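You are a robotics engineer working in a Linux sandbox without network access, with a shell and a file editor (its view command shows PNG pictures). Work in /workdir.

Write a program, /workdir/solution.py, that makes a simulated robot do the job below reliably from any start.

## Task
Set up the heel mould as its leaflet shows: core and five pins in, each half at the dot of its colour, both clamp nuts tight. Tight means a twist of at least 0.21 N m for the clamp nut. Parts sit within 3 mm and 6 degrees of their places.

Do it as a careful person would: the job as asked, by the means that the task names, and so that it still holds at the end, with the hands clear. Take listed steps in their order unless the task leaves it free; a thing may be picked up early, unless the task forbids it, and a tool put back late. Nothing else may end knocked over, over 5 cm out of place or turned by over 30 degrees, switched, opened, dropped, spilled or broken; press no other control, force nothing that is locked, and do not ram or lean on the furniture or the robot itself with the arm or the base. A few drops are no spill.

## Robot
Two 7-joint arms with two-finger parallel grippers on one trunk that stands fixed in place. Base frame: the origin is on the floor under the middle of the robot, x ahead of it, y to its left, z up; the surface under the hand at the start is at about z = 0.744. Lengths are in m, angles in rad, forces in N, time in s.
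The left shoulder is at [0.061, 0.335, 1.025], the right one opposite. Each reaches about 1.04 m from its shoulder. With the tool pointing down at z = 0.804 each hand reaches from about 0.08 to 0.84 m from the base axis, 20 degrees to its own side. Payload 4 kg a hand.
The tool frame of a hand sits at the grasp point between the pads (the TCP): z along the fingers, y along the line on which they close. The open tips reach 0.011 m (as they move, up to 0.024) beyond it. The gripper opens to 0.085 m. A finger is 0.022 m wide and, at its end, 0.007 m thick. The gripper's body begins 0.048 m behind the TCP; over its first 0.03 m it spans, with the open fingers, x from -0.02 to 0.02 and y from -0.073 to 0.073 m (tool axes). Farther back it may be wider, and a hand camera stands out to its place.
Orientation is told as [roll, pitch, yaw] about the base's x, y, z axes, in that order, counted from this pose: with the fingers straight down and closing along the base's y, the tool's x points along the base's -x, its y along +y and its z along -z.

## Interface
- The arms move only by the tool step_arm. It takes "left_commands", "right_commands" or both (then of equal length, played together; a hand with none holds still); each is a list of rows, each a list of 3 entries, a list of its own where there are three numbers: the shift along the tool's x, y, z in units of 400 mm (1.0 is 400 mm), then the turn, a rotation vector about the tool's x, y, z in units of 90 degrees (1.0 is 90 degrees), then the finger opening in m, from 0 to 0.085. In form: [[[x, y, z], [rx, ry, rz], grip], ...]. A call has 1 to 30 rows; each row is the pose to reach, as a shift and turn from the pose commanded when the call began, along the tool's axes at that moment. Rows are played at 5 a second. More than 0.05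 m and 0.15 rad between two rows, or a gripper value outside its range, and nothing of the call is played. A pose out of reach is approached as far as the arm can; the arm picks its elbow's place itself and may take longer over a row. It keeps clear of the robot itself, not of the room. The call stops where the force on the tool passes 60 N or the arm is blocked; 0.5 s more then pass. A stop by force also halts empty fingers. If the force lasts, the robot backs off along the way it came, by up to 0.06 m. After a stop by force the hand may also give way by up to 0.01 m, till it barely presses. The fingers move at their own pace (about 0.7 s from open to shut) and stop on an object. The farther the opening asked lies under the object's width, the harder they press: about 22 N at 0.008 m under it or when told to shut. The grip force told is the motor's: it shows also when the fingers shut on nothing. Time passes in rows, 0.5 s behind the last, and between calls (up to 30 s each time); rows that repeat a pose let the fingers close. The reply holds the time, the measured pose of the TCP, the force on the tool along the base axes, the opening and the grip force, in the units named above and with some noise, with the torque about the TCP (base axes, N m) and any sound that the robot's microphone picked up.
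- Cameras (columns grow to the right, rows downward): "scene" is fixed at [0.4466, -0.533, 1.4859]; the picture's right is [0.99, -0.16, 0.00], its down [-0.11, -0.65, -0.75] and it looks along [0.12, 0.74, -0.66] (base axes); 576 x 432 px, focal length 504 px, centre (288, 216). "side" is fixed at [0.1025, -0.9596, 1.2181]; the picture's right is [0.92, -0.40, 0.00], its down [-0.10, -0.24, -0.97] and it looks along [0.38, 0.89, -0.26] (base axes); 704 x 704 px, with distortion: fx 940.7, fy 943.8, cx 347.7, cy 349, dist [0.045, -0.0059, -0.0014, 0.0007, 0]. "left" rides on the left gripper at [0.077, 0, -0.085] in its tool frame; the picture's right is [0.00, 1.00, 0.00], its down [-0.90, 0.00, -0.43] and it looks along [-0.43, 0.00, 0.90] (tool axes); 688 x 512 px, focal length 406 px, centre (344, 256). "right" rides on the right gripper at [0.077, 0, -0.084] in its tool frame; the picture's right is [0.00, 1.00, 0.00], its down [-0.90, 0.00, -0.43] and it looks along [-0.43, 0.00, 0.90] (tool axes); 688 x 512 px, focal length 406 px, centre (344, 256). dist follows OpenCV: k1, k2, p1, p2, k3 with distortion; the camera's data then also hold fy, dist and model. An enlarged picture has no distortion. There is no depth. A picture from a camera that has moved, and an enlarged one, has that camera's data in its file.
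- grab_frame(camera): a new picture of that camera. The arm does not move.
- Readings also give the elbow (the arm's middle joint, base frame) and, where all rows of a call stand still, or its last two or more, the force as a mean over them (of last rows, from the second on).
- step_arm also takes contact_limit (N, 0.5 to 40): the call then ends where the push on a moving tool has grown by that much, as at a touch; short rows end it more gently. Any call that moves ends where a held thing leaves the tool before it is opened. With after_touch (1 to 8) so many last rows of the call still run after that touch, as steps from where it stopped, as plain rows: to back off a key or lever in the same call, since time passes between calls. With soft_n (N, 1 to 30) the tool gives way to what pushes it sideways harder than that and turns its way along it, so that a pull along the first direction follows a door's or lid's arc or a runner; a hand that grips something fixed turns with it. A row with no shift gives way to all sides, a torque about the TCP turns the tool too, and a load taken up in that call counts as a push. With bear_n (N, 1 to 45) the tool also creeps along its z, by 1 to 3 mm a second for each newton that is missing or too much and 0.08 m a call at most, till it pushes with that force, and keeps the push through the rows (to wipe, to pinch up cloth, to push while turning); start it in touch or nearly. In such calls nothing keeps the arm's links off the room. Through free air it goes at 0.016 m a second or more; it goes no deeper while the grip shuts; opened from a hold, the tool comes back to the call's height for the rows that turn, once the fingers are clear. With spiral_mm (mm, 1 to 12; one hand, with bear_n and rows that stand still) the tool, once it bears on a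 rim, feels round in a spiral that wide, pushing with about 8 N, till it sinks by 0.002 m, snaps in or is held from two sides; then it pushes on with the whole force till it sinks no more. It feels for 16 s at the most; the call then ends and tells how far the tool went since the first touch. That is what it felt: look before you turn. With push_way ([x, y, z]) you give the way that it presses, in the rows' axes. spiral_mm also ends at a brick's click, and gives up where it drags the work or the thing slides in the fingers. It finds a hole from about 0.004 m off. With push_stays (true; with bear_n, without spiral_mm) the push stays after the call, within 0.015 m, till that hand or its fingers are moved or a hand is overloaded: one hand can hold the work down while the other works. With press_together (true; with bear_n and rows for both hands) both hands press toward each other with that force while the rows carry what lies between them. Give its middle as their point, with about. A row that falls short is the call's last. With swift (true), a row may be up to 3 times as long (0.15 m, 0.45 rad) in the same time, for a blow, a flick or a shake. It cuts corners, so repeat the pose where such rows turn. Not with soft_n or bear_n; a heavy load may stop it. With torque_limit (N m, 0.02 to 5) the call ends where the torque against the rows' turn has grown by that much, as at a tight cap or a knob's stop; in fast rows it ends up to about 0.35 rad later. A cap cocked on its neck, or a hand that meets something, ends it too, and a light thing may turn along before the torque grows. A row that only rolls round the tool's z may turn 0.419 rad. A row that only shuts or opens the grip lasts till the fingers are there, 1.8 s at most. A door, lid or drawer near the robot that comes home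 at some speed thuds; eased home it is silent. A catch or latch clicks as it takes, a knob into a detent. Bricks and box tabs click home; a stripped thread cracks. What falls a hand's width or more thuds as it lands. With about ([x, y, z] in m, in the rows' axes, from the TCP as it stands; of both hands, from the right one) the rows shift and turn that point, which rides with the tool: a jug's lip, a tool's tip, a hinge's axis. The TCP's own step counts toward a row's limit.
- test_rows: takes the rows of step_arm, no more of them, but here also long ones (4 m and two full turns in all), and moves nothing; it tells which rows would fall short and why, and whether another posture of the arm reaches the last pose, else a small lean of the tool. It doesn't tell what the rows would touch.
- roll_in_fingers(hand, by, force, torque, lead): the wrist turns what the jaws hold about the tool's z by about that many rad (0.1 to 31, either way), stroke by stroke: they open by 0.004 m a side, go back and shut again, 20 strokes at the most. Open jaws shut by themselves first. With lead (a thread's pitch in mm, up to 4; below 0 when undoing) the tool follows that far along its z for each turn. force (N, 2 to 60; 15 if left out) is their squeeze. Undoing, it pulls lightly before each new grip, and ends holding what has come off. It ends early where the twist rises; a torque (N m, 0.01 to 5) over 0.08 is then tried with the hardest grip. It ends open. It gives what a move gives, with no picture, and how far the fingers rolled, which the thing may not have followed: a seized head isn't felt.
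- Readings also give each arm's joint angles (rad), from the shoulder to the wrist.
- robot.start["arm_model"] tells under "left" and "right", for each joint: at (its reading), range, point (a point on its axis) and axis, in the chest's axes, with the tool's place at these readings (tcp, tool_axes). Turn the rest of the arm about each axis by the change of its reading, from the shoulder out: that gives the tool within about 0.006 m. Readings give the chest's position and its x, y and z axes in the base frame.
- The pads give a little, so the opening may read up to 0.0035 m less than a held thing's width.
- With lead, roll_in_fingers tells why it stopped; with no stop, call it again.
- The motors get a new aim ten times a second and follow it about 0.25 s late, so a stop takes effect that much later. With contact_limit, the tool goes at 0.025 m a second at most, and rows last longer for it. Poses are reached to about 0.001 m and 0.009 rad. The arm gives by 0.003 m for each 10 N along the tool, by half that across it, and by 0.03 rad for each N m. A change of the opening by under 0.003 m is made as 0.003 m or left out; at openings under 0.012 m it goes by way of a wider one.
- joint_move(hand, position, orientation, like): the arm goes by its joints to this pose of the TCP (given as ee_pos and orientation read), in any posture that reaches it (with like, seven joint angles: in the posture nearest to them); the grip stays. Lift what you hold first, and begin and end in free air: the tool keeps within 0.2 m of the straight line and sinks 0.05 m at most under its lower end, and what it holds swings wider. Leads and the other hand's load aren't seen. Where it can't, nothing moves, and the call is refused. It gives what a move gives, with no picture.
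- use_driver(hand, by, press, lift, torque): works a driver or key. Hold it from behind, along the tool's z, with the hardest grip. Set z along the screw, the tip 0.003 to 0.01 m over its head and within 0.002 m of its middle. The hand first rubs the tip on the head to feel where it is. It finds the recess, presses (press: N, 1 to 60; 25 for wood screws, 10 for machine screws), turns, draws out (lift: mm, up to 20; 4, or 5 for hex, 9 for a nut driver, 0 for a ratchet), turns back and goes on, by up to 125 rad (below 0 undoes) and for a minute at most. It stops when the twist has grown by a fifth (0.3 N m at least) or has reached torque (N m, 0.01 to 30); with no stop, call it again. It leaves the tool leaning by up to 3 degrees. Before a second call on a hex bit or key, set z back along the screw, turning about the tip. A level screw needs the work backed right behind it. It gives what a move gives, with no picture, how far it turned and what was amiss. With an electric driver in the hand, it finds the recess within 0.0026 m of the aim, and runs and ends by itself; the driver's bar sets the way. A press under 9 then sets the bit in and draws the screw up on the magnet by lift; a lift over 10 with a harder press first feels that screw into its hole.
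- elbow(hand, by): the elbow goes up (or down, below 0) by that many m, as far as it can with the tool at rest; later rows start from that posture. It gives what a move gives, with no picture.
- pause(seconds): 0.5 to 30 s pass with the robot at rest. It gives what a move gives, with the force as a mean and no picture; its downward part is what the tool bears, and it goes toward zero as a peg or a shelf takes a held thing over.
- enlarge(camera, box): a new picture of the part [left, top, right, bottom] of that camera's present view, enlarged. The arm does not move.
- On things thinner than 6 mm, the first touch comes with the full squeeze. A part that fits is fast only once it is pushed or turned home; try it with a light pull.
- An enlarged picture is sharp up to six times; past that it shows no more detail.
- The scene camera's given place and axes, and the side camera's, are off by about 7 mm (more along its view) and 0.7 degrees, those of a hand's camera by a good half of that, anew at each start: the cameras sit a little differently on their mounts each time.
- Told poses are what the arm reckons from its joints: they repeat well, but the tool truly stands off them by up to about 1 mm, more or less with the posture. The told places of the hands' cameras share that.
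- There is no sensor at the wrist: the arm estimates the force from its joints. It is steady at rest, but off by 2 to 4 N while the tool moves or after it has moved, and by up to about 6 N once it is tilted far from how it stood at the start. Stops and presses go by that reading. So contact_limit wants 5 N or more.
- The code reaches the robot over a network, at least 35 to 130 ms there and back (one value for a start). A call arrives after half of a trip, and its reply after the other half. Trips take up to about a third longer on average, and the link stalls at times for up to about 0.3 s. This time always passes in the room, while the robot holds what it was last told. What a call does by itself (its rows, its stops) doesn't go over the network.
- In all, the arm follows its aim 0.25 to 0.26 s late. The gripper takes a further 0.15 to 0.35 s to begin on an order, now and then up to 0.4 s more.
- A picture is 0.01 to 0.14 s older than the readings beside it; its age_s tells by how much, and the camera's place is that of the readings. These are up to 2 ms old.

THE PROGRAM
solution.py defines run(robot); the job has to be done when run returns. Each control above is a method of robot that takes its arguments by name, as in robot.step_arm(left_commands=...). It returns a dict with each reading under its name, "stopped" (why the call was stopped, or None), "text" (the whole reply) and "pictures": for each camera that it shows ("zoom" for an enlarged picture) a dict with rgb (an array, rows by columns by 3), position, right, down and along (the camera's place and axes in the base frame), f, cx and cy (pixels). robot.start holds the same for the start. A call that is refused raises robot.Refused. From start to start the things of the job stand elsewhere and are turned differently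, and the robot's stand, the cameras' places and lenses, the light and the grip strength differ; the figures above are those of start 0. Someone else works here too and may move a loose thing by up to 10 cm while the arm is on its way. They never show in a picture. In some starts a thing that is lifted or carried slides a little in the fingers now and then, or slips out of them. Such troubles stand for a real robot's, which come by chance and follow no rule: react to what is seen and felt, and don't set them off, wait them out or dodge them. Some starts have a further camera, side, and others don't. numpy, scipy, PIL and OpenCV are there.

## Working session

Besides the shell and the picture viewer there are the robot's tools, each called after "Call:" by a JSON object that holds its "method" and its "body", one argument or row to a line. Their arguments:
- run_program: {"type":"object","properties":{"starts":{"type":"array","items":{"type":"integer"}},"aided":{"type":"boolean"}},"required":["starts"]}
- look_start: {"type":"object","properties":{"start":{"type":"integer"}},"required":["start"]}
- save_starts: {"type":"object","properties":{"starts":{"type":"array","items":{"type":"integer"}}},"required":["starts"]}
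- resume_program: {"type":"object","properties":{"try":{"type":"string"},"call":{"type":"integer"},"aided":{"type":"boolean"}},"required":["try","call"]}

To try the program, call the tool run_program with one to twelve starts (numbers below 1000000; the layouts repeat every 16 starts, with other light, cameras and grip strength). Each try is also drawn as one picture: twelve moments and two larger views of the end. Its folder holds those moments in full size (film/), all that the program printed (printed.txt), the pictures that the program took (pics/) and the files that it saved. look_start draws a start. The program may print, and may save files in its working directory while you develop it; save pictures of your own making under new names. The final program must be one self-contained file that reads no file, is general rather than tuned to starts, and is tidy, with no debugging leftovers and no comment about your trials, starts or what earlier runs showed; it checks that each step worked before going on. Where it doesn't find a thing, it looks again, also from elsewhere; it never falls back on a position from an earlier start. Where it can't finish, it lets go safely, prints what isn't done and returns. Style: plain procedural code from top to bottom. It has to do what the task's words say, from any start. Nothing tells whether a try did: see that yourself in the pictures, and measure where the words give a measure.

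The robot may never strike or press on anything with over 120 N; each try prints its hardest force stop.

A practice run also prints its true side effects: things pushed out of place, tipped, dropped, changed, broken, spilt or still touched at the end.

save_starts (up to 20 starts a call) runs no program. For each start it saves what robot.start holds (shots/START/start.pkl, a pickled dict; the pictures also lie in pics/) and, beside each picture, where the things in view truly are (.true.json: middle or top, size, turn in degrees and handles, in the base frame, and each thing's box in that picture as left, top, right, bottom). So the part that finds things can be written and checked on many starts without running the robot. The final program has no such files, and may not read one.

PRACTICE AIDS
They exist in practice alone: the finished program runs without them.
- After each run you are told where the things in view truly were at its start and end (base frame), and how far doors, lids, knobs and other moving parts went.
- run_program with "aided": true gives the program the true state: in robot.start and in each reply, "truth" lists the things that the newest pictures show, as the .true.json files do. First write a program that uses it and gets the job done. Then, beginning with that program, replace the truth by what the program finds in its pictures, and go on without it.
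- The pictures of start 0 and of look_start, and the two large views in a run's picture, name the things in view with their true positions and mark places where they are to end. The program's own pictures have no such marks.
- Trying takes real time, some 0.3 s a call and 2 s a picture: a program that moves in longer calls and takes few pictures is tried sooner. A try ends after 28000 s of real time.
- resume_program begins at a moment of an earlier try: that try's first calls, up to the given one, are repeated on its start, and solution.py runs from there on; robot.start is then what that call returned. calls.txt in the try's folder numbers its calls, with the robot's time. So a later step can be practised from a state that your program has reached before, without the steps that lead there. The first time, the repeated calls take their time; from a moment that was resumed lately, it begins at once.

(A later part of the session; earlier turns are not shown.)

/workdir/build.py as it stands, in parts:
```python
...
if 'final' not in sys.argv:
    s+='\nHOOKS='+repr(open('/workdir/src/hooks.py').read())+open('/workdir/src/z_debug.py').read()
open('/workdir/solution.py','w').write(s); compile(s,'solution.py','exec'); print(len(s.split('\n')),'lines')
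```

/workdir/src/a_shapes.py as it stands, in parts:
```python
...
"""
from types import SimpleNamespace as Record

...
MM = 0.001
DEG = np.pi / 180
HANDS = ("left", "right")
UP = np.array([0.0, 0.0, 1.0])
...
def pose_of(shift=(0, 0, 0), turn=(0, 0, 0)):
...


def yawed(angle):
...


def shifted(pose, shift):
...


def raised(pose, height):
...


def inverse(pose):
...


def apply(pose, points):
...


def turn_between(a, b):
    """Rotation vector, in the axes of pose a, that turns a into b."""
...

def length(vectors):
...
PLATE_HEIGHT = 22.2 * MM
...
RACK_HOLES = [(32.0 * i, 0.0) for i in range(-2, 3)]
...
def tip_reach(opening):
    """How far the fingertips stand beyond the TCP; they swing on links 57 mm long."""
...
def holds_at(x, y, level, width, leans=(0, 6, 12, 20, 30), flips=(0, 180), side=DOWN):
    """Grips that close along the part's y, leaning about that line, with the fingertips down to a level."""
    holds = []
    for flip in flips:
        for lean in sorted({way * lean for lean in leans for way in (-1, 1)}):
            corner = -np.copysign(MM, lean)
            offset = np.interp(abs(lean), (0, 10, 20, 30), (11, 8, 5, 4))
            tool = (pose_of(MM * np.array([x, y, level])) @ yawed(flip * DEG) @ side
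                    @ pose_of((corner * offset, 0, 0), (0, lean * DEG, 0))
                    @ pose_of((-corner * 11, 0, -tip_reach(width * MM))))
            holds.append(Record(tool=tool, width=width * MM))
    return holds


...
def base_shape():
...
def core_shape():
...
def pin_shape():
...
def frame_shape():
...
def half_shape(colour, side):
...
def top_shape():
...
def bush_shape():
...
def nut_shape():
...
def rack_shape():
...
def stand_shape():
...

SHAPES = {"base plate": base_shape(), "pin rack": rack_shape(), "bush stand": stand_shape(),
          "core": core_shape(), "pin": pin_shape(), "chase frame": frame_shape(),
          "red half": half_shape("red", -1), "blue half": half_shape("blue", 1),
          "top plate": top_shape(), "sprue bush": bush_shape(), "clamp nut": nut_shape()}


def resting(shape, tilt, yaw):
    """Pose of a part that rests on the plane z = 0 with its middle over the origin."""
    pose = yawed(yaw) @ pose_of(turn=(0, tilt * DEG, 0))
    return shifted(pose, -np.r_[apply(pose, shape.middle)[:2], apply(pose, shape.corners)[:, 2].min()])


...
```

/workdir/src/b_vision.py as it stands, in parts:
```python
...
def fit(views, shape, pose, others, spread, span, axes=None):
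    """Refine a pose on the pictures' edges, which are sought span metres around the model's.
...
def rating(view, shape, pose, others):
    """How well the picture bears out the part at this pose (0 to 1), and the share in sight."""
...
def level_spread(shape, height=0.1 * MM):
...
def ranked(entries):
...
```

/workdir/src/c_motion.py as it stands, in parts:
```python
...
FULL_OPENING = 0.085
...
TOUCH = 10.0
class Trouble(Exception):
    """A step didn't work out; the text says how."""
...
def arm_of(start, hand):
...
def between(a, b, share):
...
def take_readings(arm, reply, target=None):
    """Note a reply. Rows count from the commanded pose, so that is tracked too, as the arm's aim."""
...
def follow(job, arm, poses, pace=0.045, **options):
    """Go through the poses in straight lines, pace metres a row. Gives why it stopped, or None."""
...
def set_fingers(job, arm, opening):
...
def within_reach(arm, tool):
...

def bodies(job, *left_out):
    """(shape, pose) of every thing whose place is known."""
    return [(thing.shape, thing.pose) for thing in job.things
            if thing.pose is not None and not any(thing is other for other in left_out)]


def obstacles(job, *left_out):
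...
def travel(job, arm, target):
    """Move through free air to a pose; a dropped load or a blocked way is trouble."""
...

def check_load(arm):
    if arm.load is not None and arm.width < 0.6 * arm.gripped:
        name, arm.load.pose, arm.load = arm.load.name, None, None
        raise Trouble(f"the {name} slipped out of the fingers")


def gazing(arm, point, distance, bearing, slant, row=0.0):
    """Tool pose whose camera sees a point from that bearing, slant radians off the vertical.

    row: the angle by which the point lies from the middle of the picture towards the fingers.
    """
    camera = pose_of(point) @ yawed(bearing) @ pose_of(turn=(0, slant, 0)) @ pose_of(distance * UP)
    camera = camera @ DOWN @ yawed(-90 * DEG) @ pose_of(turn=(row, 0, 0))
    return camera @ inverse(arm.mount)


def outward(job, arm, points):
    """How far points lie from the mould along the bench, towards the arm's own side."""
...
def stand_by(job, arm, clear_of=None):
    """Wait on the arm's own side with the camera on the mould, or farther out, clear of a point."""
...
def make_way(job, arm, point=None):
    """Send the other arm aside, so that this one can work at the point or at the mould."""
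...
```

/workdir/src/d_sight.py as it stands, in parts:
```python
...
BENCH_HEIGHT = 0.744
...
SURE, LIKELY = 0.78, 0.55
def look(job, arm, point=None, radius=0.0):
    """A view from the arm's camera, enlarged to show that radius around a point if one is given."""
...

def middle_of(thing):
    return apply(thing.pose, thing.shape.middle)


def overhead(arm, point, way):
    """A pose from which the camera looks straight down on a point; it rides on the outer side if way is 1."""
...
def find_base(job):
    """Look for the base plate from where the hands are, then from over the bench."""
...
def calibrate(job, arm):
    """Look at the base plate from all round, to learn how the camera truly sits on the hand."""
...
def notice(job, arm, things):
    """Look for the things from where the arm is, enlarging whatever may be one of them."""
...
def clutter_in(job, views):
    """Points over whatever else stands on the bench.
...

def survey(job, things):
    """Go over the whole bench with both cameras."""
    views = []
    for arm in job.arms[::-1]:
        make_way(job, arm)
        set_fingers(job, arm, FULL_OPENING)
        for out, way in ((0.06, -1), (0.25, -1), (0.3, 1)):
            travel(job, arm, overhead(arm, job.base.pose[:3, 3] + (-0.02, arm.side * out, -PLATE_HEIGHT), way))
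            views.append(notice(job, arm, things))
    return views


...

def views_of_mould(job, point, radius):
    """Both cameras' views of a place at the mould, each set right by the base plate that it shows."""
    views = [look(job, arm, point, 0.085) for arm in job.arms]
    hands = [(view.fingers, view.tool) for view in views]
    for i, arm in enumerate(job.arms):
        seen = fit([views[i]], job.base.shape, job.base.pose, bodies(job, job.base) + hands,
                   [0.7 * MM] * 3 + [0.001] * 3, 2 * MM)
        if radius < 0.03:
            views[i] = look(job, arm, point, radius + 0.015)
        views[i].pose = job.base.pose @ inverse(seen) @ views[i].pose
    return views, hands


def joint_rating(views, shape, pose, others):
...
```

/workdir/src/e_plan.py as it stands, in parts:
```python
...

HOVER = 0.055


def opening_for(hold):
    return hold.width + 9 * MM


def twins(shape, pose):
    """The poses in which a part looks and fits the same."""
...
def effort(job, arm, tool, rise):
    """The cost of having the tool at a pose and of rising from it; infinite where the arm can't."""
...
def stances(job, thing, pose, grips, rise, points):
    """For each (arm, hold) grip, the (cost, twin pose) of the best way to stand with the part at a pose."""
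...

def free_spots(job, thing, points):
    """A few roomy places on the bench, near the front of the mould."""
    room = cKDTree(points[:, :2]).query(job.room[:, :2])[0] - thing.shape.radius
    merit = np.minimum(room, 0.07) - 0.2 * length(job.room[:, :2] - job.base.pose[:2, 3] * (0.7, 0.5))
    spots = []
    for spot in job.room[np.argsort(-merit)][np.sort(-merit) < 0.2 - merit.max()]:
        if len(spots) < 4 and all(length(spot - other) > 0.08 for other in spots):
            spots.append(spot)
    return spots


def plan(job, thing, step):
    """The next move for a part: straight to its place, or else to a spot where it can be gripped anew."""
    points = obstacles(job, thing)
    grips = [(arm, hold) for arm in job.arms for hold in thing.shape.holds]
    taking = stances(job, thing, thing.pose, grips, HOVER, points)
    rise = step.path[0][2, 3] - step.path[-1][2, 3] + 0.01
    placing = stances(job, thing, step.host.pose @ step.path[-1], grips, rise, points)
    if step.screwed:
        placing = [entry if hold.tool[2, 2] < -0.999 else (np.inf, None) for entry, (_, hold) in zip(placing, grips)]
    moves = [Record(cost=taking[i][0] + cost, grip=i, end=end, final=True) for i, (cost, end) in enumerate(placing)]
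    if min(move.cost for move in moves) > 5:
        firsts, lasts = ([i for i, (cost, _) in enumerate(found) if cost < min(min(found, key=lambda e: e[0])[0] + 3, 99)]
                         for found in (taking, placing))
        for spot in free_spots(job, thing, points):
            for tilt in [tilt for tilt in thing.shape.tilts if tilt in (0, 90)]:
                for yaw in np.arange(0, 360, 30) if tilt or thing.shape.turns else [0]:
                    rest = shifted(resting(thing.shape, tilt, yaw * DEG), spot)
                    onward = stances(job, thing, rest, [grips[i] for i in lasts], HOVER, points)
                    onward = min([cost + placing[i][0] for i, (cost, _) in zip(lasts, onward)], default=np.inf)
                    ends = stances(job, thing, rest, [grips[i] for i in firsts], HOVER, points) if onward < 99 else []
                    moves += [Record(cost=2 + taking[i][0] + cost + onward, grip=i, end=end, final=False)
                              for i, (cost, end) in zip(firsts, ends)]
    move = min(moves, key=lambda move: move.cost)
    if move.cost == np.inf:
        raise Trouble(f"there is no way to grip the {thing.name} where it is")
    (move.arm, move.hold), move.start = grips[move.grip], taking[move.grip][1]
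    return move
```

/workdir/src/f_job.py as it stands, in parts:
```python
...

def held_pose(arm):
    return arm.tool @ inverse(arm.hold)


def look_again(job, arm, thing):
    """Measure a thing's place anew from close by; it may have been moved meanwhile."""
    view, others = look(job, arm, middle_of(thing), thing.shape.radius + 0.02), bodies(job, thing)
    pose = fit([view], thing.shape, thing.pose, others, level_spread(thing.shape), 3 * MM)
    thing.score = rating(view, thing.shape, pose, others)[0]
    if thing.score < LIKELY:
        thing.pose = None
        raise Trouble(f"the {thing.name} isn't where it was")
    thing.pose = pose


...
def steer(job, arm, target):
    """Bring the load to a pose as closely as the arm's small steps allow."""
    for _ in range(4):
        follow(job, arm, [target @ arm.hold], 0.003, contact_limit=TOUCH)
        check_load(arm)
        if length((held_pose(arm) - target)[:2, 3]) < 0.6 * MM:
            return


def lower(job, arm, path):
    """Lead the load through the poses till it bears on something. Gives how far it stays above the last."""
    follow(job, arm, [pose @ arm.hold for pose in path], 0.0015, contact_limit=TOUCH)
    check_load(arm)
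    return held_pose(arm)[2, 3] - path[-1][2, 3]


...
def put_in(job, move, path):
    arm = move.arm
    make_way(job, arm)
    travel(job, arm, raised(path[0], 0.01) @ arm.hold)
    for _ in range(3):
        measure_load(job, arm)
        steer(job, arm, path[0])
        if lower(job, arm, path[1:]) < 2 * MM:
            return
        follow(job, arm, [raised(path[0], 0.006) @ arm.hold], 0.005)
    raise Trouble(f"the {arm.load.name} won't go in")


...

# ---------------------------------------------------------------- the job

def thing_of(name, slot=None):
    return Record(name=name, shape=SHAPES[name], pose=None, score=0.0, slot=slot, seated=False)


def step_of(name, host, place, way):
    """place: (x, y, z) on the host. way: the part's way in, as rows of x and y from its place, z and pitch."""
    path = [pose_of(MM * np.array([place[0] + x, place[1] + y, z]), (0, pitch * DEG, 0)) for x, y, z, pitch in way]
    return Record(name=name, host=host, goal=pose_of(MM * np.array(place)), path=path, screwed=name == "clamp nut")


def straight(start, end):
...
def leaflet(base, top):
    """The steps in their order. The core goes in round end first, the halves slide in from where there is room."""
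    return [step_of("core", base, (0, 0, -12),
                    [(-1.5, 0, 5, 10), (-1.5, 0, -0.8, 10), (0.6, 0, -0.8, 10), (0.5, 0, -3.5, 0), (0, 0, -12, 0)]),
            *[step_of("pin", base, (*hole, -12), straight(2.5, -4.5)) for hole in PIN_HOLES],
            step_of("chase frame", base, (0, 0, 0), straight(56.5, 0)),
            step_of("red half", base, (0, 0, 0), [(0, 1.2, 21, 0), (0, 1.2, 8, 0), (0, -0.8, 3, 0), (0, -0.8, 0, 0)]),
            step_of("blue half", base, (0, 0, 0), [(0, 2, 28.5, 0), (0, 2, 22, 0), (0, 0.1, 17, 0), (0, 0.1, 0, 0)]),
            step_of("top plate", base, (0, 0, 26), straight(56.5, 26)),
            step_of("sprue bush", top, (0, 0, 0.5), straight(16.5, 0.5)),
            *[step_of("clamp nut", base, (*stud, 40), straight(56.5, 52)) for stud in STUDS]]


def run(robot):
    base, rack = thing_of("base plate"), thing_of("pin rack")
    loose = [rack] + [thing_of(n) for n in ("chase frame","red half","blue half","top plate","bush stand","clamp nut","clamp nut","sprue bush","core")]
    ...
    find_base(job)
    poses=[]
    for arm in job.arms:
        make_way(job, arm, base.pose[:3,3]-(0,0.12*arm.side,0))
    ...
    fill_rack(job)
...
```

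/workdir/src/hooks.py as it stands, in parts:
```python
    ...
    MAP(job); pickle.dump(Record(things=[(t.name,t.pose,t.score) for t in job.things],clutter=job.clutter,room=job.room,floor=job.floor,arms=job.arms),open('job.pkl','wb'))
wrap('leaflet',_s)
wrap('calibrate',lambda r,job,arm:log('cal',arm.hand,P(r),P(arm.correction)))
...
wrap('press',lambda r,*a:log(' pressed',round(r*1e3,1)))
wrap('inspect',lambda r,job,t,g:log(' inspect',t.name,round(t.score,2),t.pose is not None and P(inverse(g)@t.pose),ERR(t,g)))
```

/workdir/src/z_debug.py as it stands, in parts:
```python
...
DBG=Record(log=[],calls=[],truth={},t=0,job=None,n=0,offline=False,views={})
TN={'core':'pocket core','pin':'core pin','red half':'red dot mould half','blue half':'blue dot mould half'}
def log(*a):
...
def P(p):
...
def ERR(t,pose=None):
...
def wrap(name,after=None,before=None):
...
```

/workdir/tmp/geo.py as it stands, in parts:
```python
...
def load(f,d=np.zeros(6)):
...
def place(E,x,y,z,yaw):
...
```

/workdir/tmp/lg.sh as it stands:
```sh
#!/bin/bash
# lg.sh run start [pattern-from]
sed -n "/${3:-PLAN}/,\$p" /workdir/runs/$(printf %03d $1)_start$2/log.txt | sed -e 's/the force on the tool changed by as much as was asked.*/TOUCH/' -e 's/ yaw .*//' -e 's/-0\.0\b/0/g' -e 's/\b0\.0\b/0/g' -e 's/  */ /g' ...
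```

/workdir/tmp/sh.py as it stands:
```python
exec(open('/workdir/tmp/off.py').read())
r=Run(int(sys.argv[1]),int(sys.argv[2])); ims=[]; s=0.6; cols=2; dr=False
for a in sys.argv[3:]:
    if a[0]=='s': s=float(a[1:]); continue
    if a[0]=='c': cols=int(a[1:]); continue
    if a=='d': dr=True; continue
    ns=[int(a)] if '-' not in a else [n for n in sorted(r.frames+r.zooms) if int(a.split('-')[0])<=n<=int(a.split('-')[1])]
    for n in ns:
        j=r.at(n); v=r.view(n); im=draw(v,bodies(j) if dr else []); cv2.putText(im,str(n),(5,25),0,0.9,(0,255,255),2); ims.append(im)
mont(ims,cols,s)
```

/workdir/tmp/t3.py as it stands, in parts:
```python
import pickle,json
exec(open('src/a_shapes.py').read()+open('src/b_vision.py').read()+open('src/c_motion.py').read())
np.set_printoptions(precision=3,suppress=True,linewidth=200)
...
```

View /workdir/tmp/a.png

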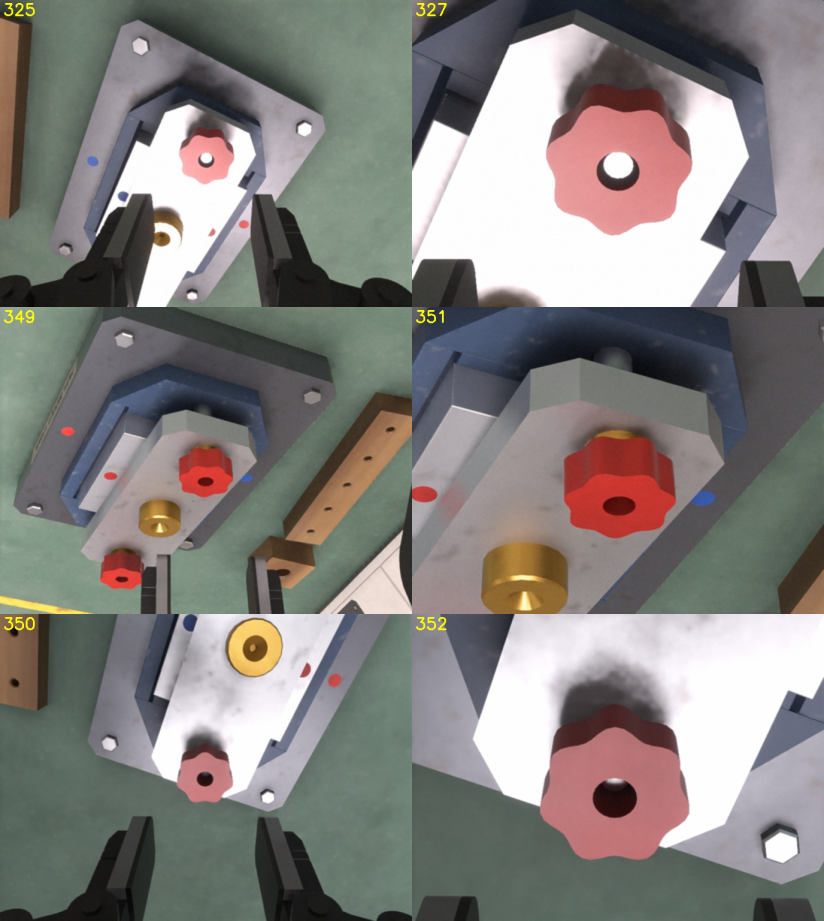

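```bash
cd /workdir
cat > src/f_handle.py <<'E'


# ---------------------------------------------------------------- handling the parts

THREAD_PITCH = 1.25 * MM
NUT_GAP = 0.6 * MM
TIGHT = 0.35


def held_pose(arm):
    return arm.tool @ inverse(arm.hold)


def look_again(job, arm, thing):
    """Measure a thing's place anew from close by; it may have been moved meanwhile."""
    view, others = look(job, arm, middle_of(thing), thing.shape.radius + 0.02), bodies(job, thing)
    pose = fit([view], thing.shape, thing.pose, others, level_spread(thing.shape), 3 * MM)
    thing.score = rating(view, thing.shape, pose, others)[0]
    if thing.score < LIKELY:
        lose(thing, "isn't where it was")
    thing.pose = pose


def reach_down(job, arm, tool):
    """Lower the open fingers around a thing. Tells whether nothing was in their way."""
    follow(job, arm, [raised(tool, HOVER - 0.015), tool], 0.004, contact_limit=TOUCH)
    return arm.tool[2, 3] < tool[2, 3] + 2.5 * MM


def lift_off(job, arm):
    follow(job, arm, [raised(arm.aim, 0.02), within_reach(arm, raised(arm.aim, HOVER))], 0.012)


def pick(job, thing, move):
    arm, hold, thing.pose = move.arm, move.hold, move.start
    make_way(job, arm, thing.pose[:3, 3])
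    set_fingers(job, arm, opening_for(hold))
    travel(job, arm, raised(thing.pose @ hold.tool, HOVER))
    look_again(job, arm, thing)
    if reach_down(job, arm, thing.pose @ hold.tool):
        set_fingers(job, arm, 0.0)
    if not -min(4 * MM, hold.width / 2) < arm.width - hold.width < 3 * MM:
        set_fingers(job, arm, opening_for(hold))
        lift_off(job, arm)
        lose(thing, "wasn't caught by the fingers")
    arm.load, arm.hold, arm.gripped = thing, inverse(thing.pose) @ arm.tool, arm.width
    follow(job, arm, [raised(arm.aim, 0.03)], 0.008)
    check_load(arm)


def let_go(job, arm):
    set_fingers(job, arm, arm.gripped + CLEARANCE)
    arm.load.pose, arm.load = held_pose(arm), None
    lift_off(job, arm)


def measure_load(job, arm):
    """See how the part really sits in the fingers; it may have slid or swung between them."""
    thing, pose = arm.load, held_pose(arm)
    views, hands = views_of_mould(job, apply(pose, thing.shape.middle), thing.shape.radius)
    pads = arm.tool @ pose_of((0, 0, tip_reach(arm.width) - 5 * MM))
    guesses = [pads @ pose_of((4 * MM * x, 0, 4 * MM * z), (0, 8 * DEG * turn, 0)) @ inverse(pads) @ pose
               for x, z, turn in nearest_first(1, 1, 2)]
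    thing.score, thing.pose = best_fit(views, thing.shape, guesses, bodies(job, thing) + hands,
                                       [2 * MM, MM, 2 * MM, 0.01, 0.05, 0.02], pads)
    if thing.score > LIKELY:
        arm.hold = inverse(thing.pose) @ arm.tool


def steer(job, arm, target):
    """Bring the load to a pose as closely as the arm's small steps allow."""
    for _ in range(4):
        follow(job, arm, [target @ arm.hold], 0.003, contact_limit=TOUCH)
        check_load(arm)
        if length((held_pose(arm) - target)[:2, 3]) < 0.6 * MM:
            return


def lower(job, arm, path):
    """Lead the load through the poses till it bears on something. Gives how far it stays above the last."""
    follow(job, arm, [pose @ arm.hold for pose in path], 0.0015, contact_limit=TOUCH)
    check_load(arm)
    return held_pose(arm)[2, 3] - path[-1][2, 3]


def put_in(job, arm, path):
    """Carry the load to the start of a path, lead it to the end and let go."""
    make_way(job, arm)
    travel(job, arm, raised(path[0], 0.012) @ arm.hold)
    for _ in range(4):
        measure_load(job, arm)
        steer(job, arm, path[0])
        if lower(job, arm, path[1:]) < 2 * MM:
            let_go(job, arm)
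            return
        follow(job, arm, [raised(arm.aim, (path[0] - held_pose(arm))[2, 3] + 0.006)], 0.005)
        check_load(arm)
    raise Trouble(f"the {arm.load.name} won't go in")


def set_down(job, arm, rest):
    """Put the load on the bench, or a pin in the rack. It is looked for anew before it is gripped again."""
    thing = arm.load
    if thing.name == "pin":
        put_in(job, arm, [raised(rest, 0.014), rest])
    else:
        make_way(job, arm, rest[:3, 3])
        travel(job, arm, raised(rest, 0.02) @ arm.hold)
        lower(job, arm, [raised(rest, -MM)])
        let_go(job, arm)
    forget(thing)


def put_aside(job, arm):
    points, hold = obstacles(job, arm.load), Record(tool=arm.hold, width=arm.gripped)
    places = [stances(job, arm.load, rest, [(arm, hold)], HOVER, points)[0] for rest in rests(job, arm.load, points)]
    cost, rest = ranked(places)[-1]
    if cost == np.inf:
        raise Trouble(f"there is no room to put the {arm.load.name} down")
    set_down(job, arm, rest)


def inspect(job, thing, goal):
    """See where a part that was put in has ended. Tells whether it sits at its place."""
    views, hands = views_of_mould(job, apply(goal, thing.shape.middle), thing.shape.radius)
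    if thing.name == "clamp nut":
        guesses = [raised(goal, height * MM) @ yawed(turn * DEG) for height in range(0, 10, 2) for turn in range(0, 51, 13)]
    else:
        tip = 3 * MM / thing.shape.radius
        guesses = [raised(goal, 3 * MM * z) @ pose_of(turn=(tip * x, tip * y, 0))
                   for x, y, z in nearest_first(1, 2, 4) if z >= 0]
    thing.score, thing.pose = best_fit(views, thing.shape, guesses, bodies(job, thing) + hands,
                                       [MM, MM, 2 * MM, 0.02, 0.02, 0.04])
    return thing.score > LIKELY and sits_at(thing, goal)


def sits_at(thing, goal):
    shift = middle_of(thing) - apply(goal, thing.shape.middle)
    turn = turn_between(goal, thing.pose)[:3 if thing.shape.turns in (1, 2) else 2]
    return length(shift[:2]) < 2.4 * MM and abs(shift[2]) < 1.3 * MM and length(turn) < 4.5 * DEG


def press(job, arm, point):
    """Push a part home with the shut fingertips, till its top is at the point."""
    set_fingers(job, arm, 0.0)
    tips = apply(arm.aim, np.array([-np.clip(0.05 * arm.aim[2, 0], -7 * MM, 7 * MM), 2 * MM, tip_reach(0)]))
    tool = shifted(arm.aim, point - tips)
    follow(job, arm, [raised(tool, 0.04), raised(tool, 0.015)], 0.005, contact_limit=TOUCH)
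    follow(job, arm, [raised(tool, -0.005)], 0.002, contact_limit=TOUCH)
    lift_off(job, arm)


def turn_nut(job, arm, nut, angle):
    """Come down on a nut that is on its stud and turn it. Gives why the turning ended early, or None."""
    grips = [(arm, hold) for hold in nut.shape.holds if is_upright(hold)]
    tool = min((twin @ hold.tool for twin in twins(nut.shape, nut.pose) for _, hold in grips),
               key=lambda tool: effort(job, arm, tool, HOVER))
    make_way(job, arm)
    set_fingers(job, arm, opening_for(grips[0][1]))
    travel(job, arm, raised(tool, HOVER))
    if not reach_down(job, arm, tool):
        raise Trouble("something is in the fingers' way at a clamp nut")
    stopped = None
    while angle > 0.5 and not stopped:
        reply = take_readings(arm, job.robot.roll_in_fingers(hand=arm.hand, by=float(min(angle, 31)), torque=TIGHT,
                                                             lead=THREAD_PITCH / MM))
        angle, stopped = angle - max(reply["fingers rolled"], 1.0), reply["stopped"]
    lift_off(job, arm)
    return stopped


def nut_gap(job, nut, goal):
    """How far a nut still stands above its seat."""
    inspect(job, nut, goal)
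    shift = (nut.pose - goal)[:3, 3]
    if nut.score < LIKELY or length(shift[:2]) > 2.4 * MM:
        lose(nut, "isn't on its stud")
    nut.pose = raised(goal, shift[2]) @ yawed(turn_between(goal, nut.pose)[2])
    return shift[2]


def run_down(job, arm, nut, goal):
    """Screw a nut down to just over the top plate; tightened alone, it would lever the plate up."""
    for _ in range(6):
        gap = nut_gap(job, nut, goal)
        if gap < 2 * NUT_GAP:
            return
        turn_nut(job, arm, nut, 2 * np.pi * min(gap - NUT_GAP, 0.8 * gap) / THREAD_PITCH)
    raise Trouble("a clamp nut won't run down its stud")


def fit_part(job, thing, step):
    """Make one move with a part: to its place, or to a spot from where it can be taken there."""
    move = plan(job, thing, step)
    pick(job, thing, move)
    if not move.final:
        set_down(job, move.arm, move.end)
        return
    twist = inverse(step.host.pose @ step.path[-1]) @ move.end
    goal, *path = [step.host.pose @ pose @ twist for pose in [step.goal, *step.path]]
    put_in(job, move.arm, path)
    if step.name == "clamp nut":
        run_down(job, move.arm, thing, goal)
    elif not inspect(job, thing, goal):
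        press(job, move.arm, apply(goal, np.r_[move.hold.spot, thing.shape.corners[:, 2].max()]))
        if not inspect(job, thing, goal):
            lose(thing, "doesn't sit at its place")
    thing.seated, step.thing, step.arm = True, thing, move.arm


def tighten(job, step):
    for _ in range(4):
        stopped = turn_nut(job, step.arm, step.thing, 15)
        if nut_gap(job, step.thing, step.host.pose @ step.goal) < 2.4 * MM and "torque asked" in (stopped or ""):
            return
    raise Trouble("a clamp nut won't go tight")
E
git init -q . 2>/dev/null; mv src/f_job.py tmp/f_job_old.py
python3 - <<'E'
old=open('tmp/f_job_old.py').read()
a=old.index('def step_of'); b=old.index('def run(')
steps=old[a:b].replace(', screwed=name == "clamp nut")',', thing=None, arm=None)').replace("straight(56.5, 52)","straight(56.5, 48)")
open('src/g_job.py','w').write('''

# ---------------------------------------------------------------- the job

def thing_of(name):
    return Record(name=name, shape=SHAPES[name], pose=None, score=0.0, last_seen=None, seated=False, tried=[])


'''+steps+'''def get_bearings(job):
    """Find the base plate, learn how the cameras sit, and map the bench."""
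    find_base(job)
    poses = []
    for arm in job.arms:
        make_way(job, arm, job.base.pose[:3, 3] - (0, 0.12 * arm.side, 0))
        poses.append(calibrate(job, arm))
    job.base.pose = between(*poses, 0.5)
    job.floor = job.base.pose[2, 3] - PLATE_HEIGHT
    survey(job)
    for pin, seat in zip(named(job, "pin"), rack_seats(job)):
        pin.pose = seat


def complete(job, step):
    """Keep at a step till its part is seen to sit at its place."""
    thing = next(thing for thing in named(job, step.name) if not thing.seated)
    for _ in range(8):
        try:
            if thing.pose is None:
                seek(job, thing, step)
            fit_part(job, thing, step)
        except (Trouble, job.robot.Refused) as trouble:
            print(f"Trying again: {trouble}")
            for arm in job.arms:
                if arm.load is not None:
                    put_aside(job, arm)
        if thing.seated:
            return
    raise Trouble(f"the {step.name} couldn't be put in")


def run(robot):
    names = [*SHAPES, "clamp nut"] + ["pin"] * 4
    job = Record(robot=robot, arms=[arm_of(robot.start, hand) for hand in HANDS],
                 things=[thing_of(name) for name in names], floor=BENCH_HEIGHT, clutter=np.zeros((0, 3)))
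    job.base, job.rack = named(job, "base plate") + named(job, "pin rack")
    steps = leaflet(job.base, *named(job, "top plate"))
    get_bearings(job)
    for step in steps:
        complete(job, step)
    for step in (steps[-1], steps[-2], steps[-1]):
        tighten(job, step)
    EXPERIMENT(job, steps)
    for arm in job.arms:
        stand_by(job, arm)
''')
p='src/a_shapes.py'; s=open(p).read()
s=s.replace("Record(tool=tool, width=width * MM)","Record(tool=tool, width=width * MM, spot=(x * MM, y * MM))")
a=s.index('SHAPES = {'); b=s.index('def resting')
s=s[:a]+'''SHAPES = {"base plate": base_shape(), "pin rack": rack_shape(), "chase frame": frame_shape(),
          "red half": half_shape("red", -1), "blue half": half_shape("blue", 1),
          "top plate": top_shape(), "bush stand": stand_shape(), "clamp nut": nut_shape(),
          "sprue bush": bush_shape(), "core": core_shape(), "pin": pin_shape()}


'''+s[b:]
s=s.replace("from types import","from itertools import product\nfrom types import")
open(p,'w').write(s)

p='src/c_motion.py'; s=open(p).read()
a=s.index('def check_load'); b=s.index('def gazing')
s=s[:a]+'''def forget(thing):
    thing.last_seen, thing.pose, thing.score = middle_of(thing), None, 0.0


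def lose(thing, how):
    forget(thing)
    raise Trouble(f"the {thing.name} {how}")


def held_pose(arm):
    return arm.tool @ inverse(arm.hold)


def check_load(arm):
    if arm.load is not None and arm.width < 0.6 * arm.gripped:
        thing, arm.load.pose, arm.load = arm.load, held_pose(arm), None
        lose(thing, "slipped out of the fingers")


'''+s[b:]
s=s.replace('''def bodies(job''','''def named(job, name):
    return [thing for thing in job.things if thing.name == name]


def middle_of(thing):
    return apply(thing.pose, thing.shape.middle)


def bodies(job''')
open(p,'w').write(s)
p='src/f_handle.py'; s=open(p).read()
s=s.replace('''def held_pose(arm):
    return arm.tool @ inverse(arm.hold)


''','')
open(p,'w').write(s)

p='src/d_sight.py'; s=open(p).read()
s=s.replace('''def middle_of(thing):
    return apply(thing.pose, thing.shape.middle)


''','')
a=s.index('def survey'); b=s.index('def views_of_mould')
s=s[:a]+'''def survey(job):
    """Go over the whole bench with both cameras, for the things whose places aren't known."""
    things, views = [thing for thing in job.things if thing.pose is None and thing.name != "pin"], []
    for arm in job.arms[::-1]:
        make_way(job, arm)
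        set_fingers(job, arm, FULL_OPENING)
        for out, way in ((0.06, -1), (0.25, -1), (0.3, 1)):
            travel(job, arm, overhead(arm, job.base.pose[:3, 3] + (-0.02, arm.side * out, -PLATE_HEIGHT), way))
            views.append(notice(job, arm, things))
    job.clutter, job.room = clutter_in(job, views)


def rack_seats(job):
    return [job.rack.pose @ pose_of(MM * np.r_[hole, 5]) for hole in RACK_HOLES]


'''+s[b:]
s+='''

def nearest_first(*limits):
    """All rows of whole numbers within these limits either way, the smallest first."""
    return sorted(product(*(range(-limit, limit + 1) for limit in limits)), key=length)


def best_fit(views, shape, guesses, others, spread, axes=None):
    """The (score, pose) of the first sure fit from one of the guesses, or else of the best."""
    found = []
    for guess in guesses:
        pose = fit(views, shape, guess, others, spread, 2.5 * MM, axes)
        found.append((joint_rating(views, shape, pose, others), pose))
        if found[-1][0] > SURE:
            break
    return ranked(found)[0]


def seek(job, thing, step):
    """Find a thing again: near where it was last, else anywhere on the bench."""
    if thing.name == "pin":
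        for arm in job.arms:
            stand_by(job, arm)
        for seat in rack_seats(job) + [step.host.pose @ step.goal]:
            if all(length((pose - seat)[:2, 3]) > 5 * MM for shape, pose in bodies(job) if shape is thing.shape):
                views, hands = views_of_mould(job, apply(seat, thing.shape.middle), thing.shape.radius)
                score, pose = best_fit(views, thing.shape, [seat], bodies(job) + hands, [MM] * 3 + [0.03] * 3)
                if score > LIKELY:
                    thing.score, thing.pose = score, pose
                    return
    elif thing.last_seen is not None:
        arm = max(job.arms, key=lambda arm: outward(job, arm, thing.last_seen))
        make_way(job, arm)
        travel(job, arm, overhead(arm, np.r_[thing.last_seen[:2], job.floor], 1 if outward(job, arm, thing.last_seen) > 0.2 else -1))
        set_fingers(job, arm, FULL_OPENING)
        notice(job, arm, [thing])
    if thing.pose is None:
        survey(job)
    if thing.pose is None:
        raise RuntimeError(f"the {thing.name} is nowhere to be seen")
'''
open(p,'w').write(s)

p='src/e_plan.py'; s=open(p).read()
s=s.replace("HOVER = 0.055\n","HOVER = 0.055\nCLEARANCE = 9 * MM\n").replace("hold.width + 9 * MM\n","hold.width + CLEARANCE\n\n\ndef is_upright(hold):\n    return hold.tool[2, 2] < -0.999\n")
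s=s.replace("if step.screwed:",'if step.name == "clamp nut":').replace("entry if hold.tool[2, 2] < -0.999 else","entry if is_upright(hold) else")
a=s.index('def free_spots'); b=s.index('def plan')
s=s[:a]+'''def rests(job, thing, points):
    """Poses in which a part can be put down: at a few roomy spots before the mould, a pin in the rack."""
    if thing.name == "pin":
        pins = [pose for shape, pose in bodies(job, thing) if shape is thing.shape]
        return [seat for seat in rack_seats(job) if all(length((pin - seat)[:2, 3]) > 5 * MM for pin in pins)]
    room = cKDTree(points[:, :2]).query(job.room[:, :2])[0] - thing.shape.radius
    merit = np.minimum(room, 0.07) - 0.2 * length(job.room[:, :2] - job.base.pose[:2, 3] * (0.7, 0.5))
    spots = []
    for spot in job.room[np.argsort(-merit)][np.sort(-merit) < 0.2 - merit.max()]:
        if len(spots) < 4 and all(length(spot - other) > 0.08 for other in spots):
            spots.append(spot)
    return [shifted(resting(thing.shape, tilt, yaw * DEG), spot)
            for spot in spots for tilt in thing.shape.tilts if tilt in (0, 90)
            for yaw in (range(0, 360, 30) if tilt or thing.shape.turns else [0])]


'''+s[b:]
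a=s.index('        for spot in free_spots'); b=s.index('    move = min(moves')
s=s[:a]+'''        for rest in rests(job, thing, points):
            onward = stances(job, thing, rest, [grips[i] for i in lasts], HOVER, points)
            onward = min([cost + placing[i][0] for i, (cost, _) in zip(lasts, onward)], default=np.inf)
            ends = stances(job, thing, rest, [grips[i] for i in firsts], HOVER, points) if onward < 99 else []
            moves += [Record(cost=2 + taking[i][0] + cost + onward, grip=i, end=end, final=False)
                      for i, (cost, end) in zip(firsts, ends)]
'''+s[b:]
open(p,'w').write(s)

p='src/hooks.py'; s=open(p).read()
s=s.replace("wrap('leaflet',_s)","wrap('get_bearings',_s)")
s=s.replace("log(' inspect',t.name,round(t.score,2),t.pose is not None and P(inverse(g)@t.pose),ERR(t,g))","log(' inspect',t.name,r,round(t.score,2),t.pose is not None and P(inverse(g)@t.pose),ERR(t))")
s+='''
_print=print
def print(*a): log('PRINT',*a)
def TRUE(t): return [(x['centre'],x['tilt']) for x in DBG.truth.get(TN.get(t.name,t.name),[])]
wrap('seek',lambda r,job,t,s:log(' SOUGHT',t.name,round(t.score,2),P(t.pose),ERR(t)),lambda job,t,s:log(' SEEK',t.name,t.last_seen is not None and np.round((t.last_seen-job.floor*UP)*1e3)))
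def EXPERIMENT(job,steps):
    for st in steps[-2:][::-1]:
        arm,nut=st.arm,st.thing
        tool = min((twin @ hold.tool for twin in twins(nut.shape, nut.pose) for hold in nut.shape.holds if is_upright(hold)), key=lambda tool: effort(job, arm, tool, HOVER))
        make_way(job,arm); set_fingers(job,arm,0.04); travel(job,arm,raised(tool,HOVER)); reach_down(job,arm,tool)
        def rd(tag):
            r=job.robot.pause(seconds=1); job.robot.grab_frame(camera=arm.hand); log('  X',tag,r[arm.hand+'_moment'],round(np.degrees(r[arm.hand+'_orientation'][2]),1),r[arm.hand+'_grip_width'],r[arm.hand+'_finger_force'],ERR(nut).replace('yaw','Y'))
        rd('open'); set_fingers(job,arm,0); rd('shut')
        for k in range(9):
            follow(job,arm,[arm.aim@yawed(3*DEG)]); rd(k)
        set_fingers(job,arm,0.04); rd('open'); lift_off(job,arm)
'''
open(p,'w').write(s)
E
python3 build.py
```

```text
1481 lines
```

Call:
{"method": "run_program", "body": {
  "starts": [4],
  "aided": true
}}

```text
start 4: the program ran to its end; ended at 1122 s after 469 calls; force stops 0; side effects: none; picture: runs/013_start4/film.png
truly, at the start (base frame, m): pocket core middle [0.4, 0.11, 0.751], turned -23.0 degrees; core pin middle [0.692, 0.061, 0.758], turned -83.0 degrees; core pin middle [0.696, 0.029, 0.758], turned -83.0 degrees; core pin middle [0.7, -0.003, 0.758], turned -83.0 degrees; core pin middle [0.703, -0.034, 0.758], turned -83.0 degrees; core pin middle [0.707, -0.066, 0.758], turned -83.0 degrees; chase frame middle [0.588, -0.235, 0.745], turned 1.0 degrees; red dot mould half middle [0.494, 0.223, 0.751], turned -66.0 degrees; blue dot mould half middle [0.717, 0.18, 0.751], turned -116.0 degrees; top plate middle [0.568, 0.345, 0.745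], turned -3.0 degrees; sprue bush middle [0.422, -0.015, 0.751], turned -46.0 degrees; clamp nut middle [0.37, -0.08, 0.747], turned -90.0 degrees; clamp nut middle [0.381, -0.211, 0.747], turned -91.0 degrees; red block heel middle [0.495, -0.432, 0.761], turned -79.0 degrees; gold trim plate middle [0.646, -0.364, 0.742], turned -76.0 degrees; bush stand middle [0.715, -0.125, 0.748], turned -91.0 degrees
truly, at the end (base frame, m): pocket core middle [0.561, -0.01, 0.761], turned -92.0 degrees; core pin middle [0.544, -0.025, 0.763], turned 149.0 degrees; core pin middle [0.578, -0.025, 0.763], turned 180.0 degrees; core pin middle [0.561, -0.035, 0.763], turned -77.0 degrees; core pin middle [0.544, 0.008, 0.763], turned -75.0 degrees; core pin middle [0.579, 0.007, 0.763], turned -75.0 degrees; chase frame middle [0.561, -0.013, 0.767], turned -91.0 degrees; red dot mould half middle [0.541, -0.013, 0.773], turned -90.0 degrees; blue dot mould half middle [0.581, -0.014, 0.773], turned -91.0 degrees; top plate middle [0.561, -0.013, 0.793], turned 89.0 degrees; sprue bush middle [0.561, -0.013, 0.8], turned -47.0 degrees; clamp nut middle [0.56, -0.078, 0.809], turned 109.0 degrees; clamp nut middle [0.562, 0.052, 0.809], turned -32.0 degrees; red block heel middle [0.495, -0.432, 0.761], turned -79.0 degrees; red block heel middle [0.58, -0.433, 0.761], turned -111.0 degrees; gold trim plate middle [0.646, -0.364, 0.742], turned -76.0 degrees
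```

```bash
cd /workdir && rm -rf .git; tmp/lg.sh 13 4 "PLAN clamp" 150; grep -E "PRINT|CRASH|SEEK|SOUGHT" runs/013_start4/log.txt | cut -c1-150
```

```text
[273 459s] PLAN clamp nut left final 0.4 (370.5 -79.4 767.7 | 0 0 -13.2) (560.4 -78.3 838.0 | 0 0 -168.0)
[276 467s] again clamp nut 1.0 (0.3 0.2 0 | 0 0 0.2) err [0.1 0.5 0.4] tilt 0
[279 474s] picked 0.029 0.0287 21.1
[285 482s] load clamp nut 0.9 (0.4 -0.7 -1.0 | -0.3 0.3 -1.2) err [ 0.8 -0.2 0. ] tilt 0
[289 486s] steered (-0.3 -0.5 -0.2 | 0 -0.1 0.3)
[290 488s] lowered (0.1 0.3 0.2 | 0 -0.1 -0.3) [0, 2.1, 1.9]
[296 491s] inspect clamp nut False 0.99 (0.1 0 7.4 | -0.2 -0.1 0.8) err [ 0.5 -0.3 0.1] tilt 0
[300 565s] < roll_in_fingers fingers rolled: 16.232 / strokes: 6 | None
[301 624s] < roll_in_fingers fingers rolled: 12.392 / strokes: 5 | None
[302 646s] < roll_in_fingers fingers rolled: 1.222 / strokes: 2 | None
[307 648s] inspect clamp nut False 0.99 (0 0 1.6 | -0.2 0.3 -10.2) err [ 0.4 -0.4 0.3] tilt 0
[310 680s] < roll_in_fingers fingers rolled: 4.869 / strokes: 3 | None
[315 682s] inspect clamp nut True 0.99 (-0.1 -0.2 0.7 | -0.4 0.3 18.7) err [ 0.3 -0.5 0.4] tilt 0
[315 682s] PLAN clamp nut right final 1.0 (381.2 -210.1 767.7 | 0 0 63.2) (562.3 51.6 838.0 | 0 0 166.3)
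[321 698s] again clamp nut 1.0 (-0.1 -0.3 0 | 0 0 0.1) err [0.4 0.6 0.4] tilt 0
[324 705s] picked 0.0297 0.0297 20.8
[329 709s] load clamp nut 0.97 (0.4 0.7 -0.1 | 0.1 0.4 -0.1) err [0.8 0. 0.4] tilt 0
[330 711s] steered (-0.6 0.1 0 | 0.2 0.1 -0.2)
[331 713s] lowered (-0.5 0.5 -0.2 | -0.1 -0.1 -0.2) [0.5, 0.5, -1.2]
[337 716s] inspect clamp nut False 1.0 (-0.1 -0.1 7.5 | -0.2 0.1 1.6) err [ 0.3 -0.3 0.2] tilt 0
[341 786s] < roll_in_fingers fingers rolled: 15.184 / strokes: 6 | None
[342 859s] < roll_in_fingers fingers rolled: 14.818 / strokes: 6 | None
[347 861s] inspect clamp nut False 1.0 (0.1 0 1.6 | -0.1 -0.1 29.8) err [ 0.2 -0.4 0.3] tilt 0
[350 891s] < roll_in_fingers fingers rolled: 4.8 / strokes: 3 | None
[355 892s] inspect clamp nut True 0.99 (0 0.1 0.5 | -0.1 -0.1 10.9) err [ 0.3 -0.4 0.2] tilt 0
[358 930s] < roll_in_fingers fingers rolled: 3.595 / strokes: 4 / stopped: the twist at the wrist rose to the torque asked for | the twist at the wris
[363 931s] inspect clamp nut True 0.98 (-0.1 0.1 -0.2 | 0.1 0 6.8) err [ 0.3 -0.3 0.5] tilt 0
[369 981s] < roll_in_fingers fingers rolled: 4.398 / strokes: 5 / stopped: the twist at the wrist rose to the torque asked for | the twist at the wris
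[374 983s] inspect clamp nut True 0.99 (0 0 0 | -0.2 -0.3 -4.0) err [ 0.4 -0.3 0.7] tilt 0
[381 1020s] < roll_in_fingers fingers rolled: 0.035 / strokes: 2 / stopped: the twist at the wrist rose to the torque asked for | the twist at the wri
[386 1022s] inspect clamp nut True 0.98 (-0.1 0.1 0 | 0.2 0.2 6.8) err [ 0.3 -0.3 0.7] tilt 0
[391 1030s] X open [0.24, -0.11, -0.01] -161.2 0.0389 0.1 err [ 0.3 -0.4 0.7] tilt 0 Y -32.0
[394 1034s] X shut [0.36, -0.12, -0.08] -161.2 0.03 21.0 err [ 0.3 -0.4 0.7] tilt 0 Y -32.0
[397 1036s] X 0 [0.37, -0.11, -0.12] -163.7 0.03 20.8 err [ 0.3 -0.4 0.7] tilt 0 Y -32.0
[400 1039s] X 1 [0.37, -0.11, -0.14] -166.8 0.0297 21.1 err [ 0.3 -0.4 0.7] tilt 0 Y -32.0
[403 1041s] X 2 [0.31, -0.15, -0.25] -170.0 0.029 21.2 err [ 0.3 -0.4 0.7] tilt 0 Y -32.0
[406 1044s] X 3 [0.07, -0.23, -0.02] -173.2 0.0287 21.0 err [ 0.3 -0.4 0.7] tilt 0 Y -32.0
[409 1046s] X 4 [0.28, -0.26, -0.01] -175.9 0.0284 20.9 err [ 0.3 -0.4 0.7] tilt 0 Y -32.0
[412 1049s] X 5 [0.02, -0.19, 0.38] -178.6 0.0287 21.4 err [ 0.3 -0.4 0.7] tilt 0 Y -32.0
[415 1052s] X 6 [0.19, -0.17, 0.4] 178.7 0.029 20.4 err [ 0.3 -0.4 0.7] tilt 0 Y -32.0
[418 1054s] X 7 [0.05, -0.03, 0.17] 175.3 0.0297 20.8 err [ 0.3 -0.4 0.7] tilt 0 Y -32.0
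[421 1057s] X 8 [0.42, -0.07, 0.18] 172.2 0.0297 20.8 err [ 0.3 -0.4 0.7] tilt 0 Y -32.0
[424 1060s] X open [0.25, -0.03, 0.04] 172.2 0.0399 0.1 err [ 0.3 -0.4 0.7] tilt 0 Y -32.0
[432 1081s] X open [0.05, -0.08, 0.12] 162.3 0.0403 0.1 err [ 0.4 -0.3 0.7] tilt 0 Y 111.0
[435 1084s] X shut [0.01, -0.21, 0.07] 162.3 0.03 20.6 err [ 0.4 -0.3 0.7] tilt 0 Y 111.0
[438 1087s] X 0 [-0.14, -0.14, 0.16] 159.4 0.0297 20.6 err [ 0.4 -0.3 0.7] tilt 0 Y 111.0
[441 1090s] X 1 [0.11, 0.09, 0.2] 156.3 0.0297 21.2 err [ 0.4 -0.3 0.7] tilt 0 Y 111.0
[444 1092s] X 2 [0.16, 0.26, 0.32] 153.3 0.029 20.6 err [ 0.4 -0.3 0.7] tilt 0 Y 111.0
[447 1095s] X 3 [0.25, -0.17, 0.08] 150.2 0.0287 20.7 err [ 0.4 -0.3 0.7] tilt 0 Y 111.0
[450 1098s] X 4 [-0.13, -0.03, 0.24] 147.8 0.0287 20.9 err [ 0.4 -0.3 0.7] tilt 0 Y 111.0
[453 1100s] X 5 [0, -0.05, 0.35] 144.7 0.0287 20.2 err [ 0.4 -0.3 0.7] tilt 0 Y 110.0
[456 1103s] X 6 [0.03, -0.06, 0.2] 141.8 0.0287 20.3 err [ 0.4 -0.3 0.7] tilt 0 Y 109.0
[459 1105s] X 7 [-0.33, 0.33, 0.54] 138.5 0.029 21.0 err [ 0.4 -0.3 0.7] tilt 0 Y 109.0
[462 1108s] X 8 [-0.21, 0.3, 0.49] 135.7 0.0297 20.8 err [ 0.4 -0.3 0.7] tilt 0 Y 109.0
[465 1111s] X open [-0.15, 0.04, 0.32] 135.4 0.0396 0.1 err [ 0.4 -0.3 0.7] tilt 0 Y 109.0
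[469 1122s] cpu 35
[68 152s] PRINT Trying again: the core isn't where it was
[68 152s]  SEEK core [400. 110.  13.]
[73 165s]  SOUGHT core 0.82 (463.0 172.1 738.7 | 0.0 0.0 -19.7) err [-0.4  0.3  0.7] tilt 0 yaw -20.0
```

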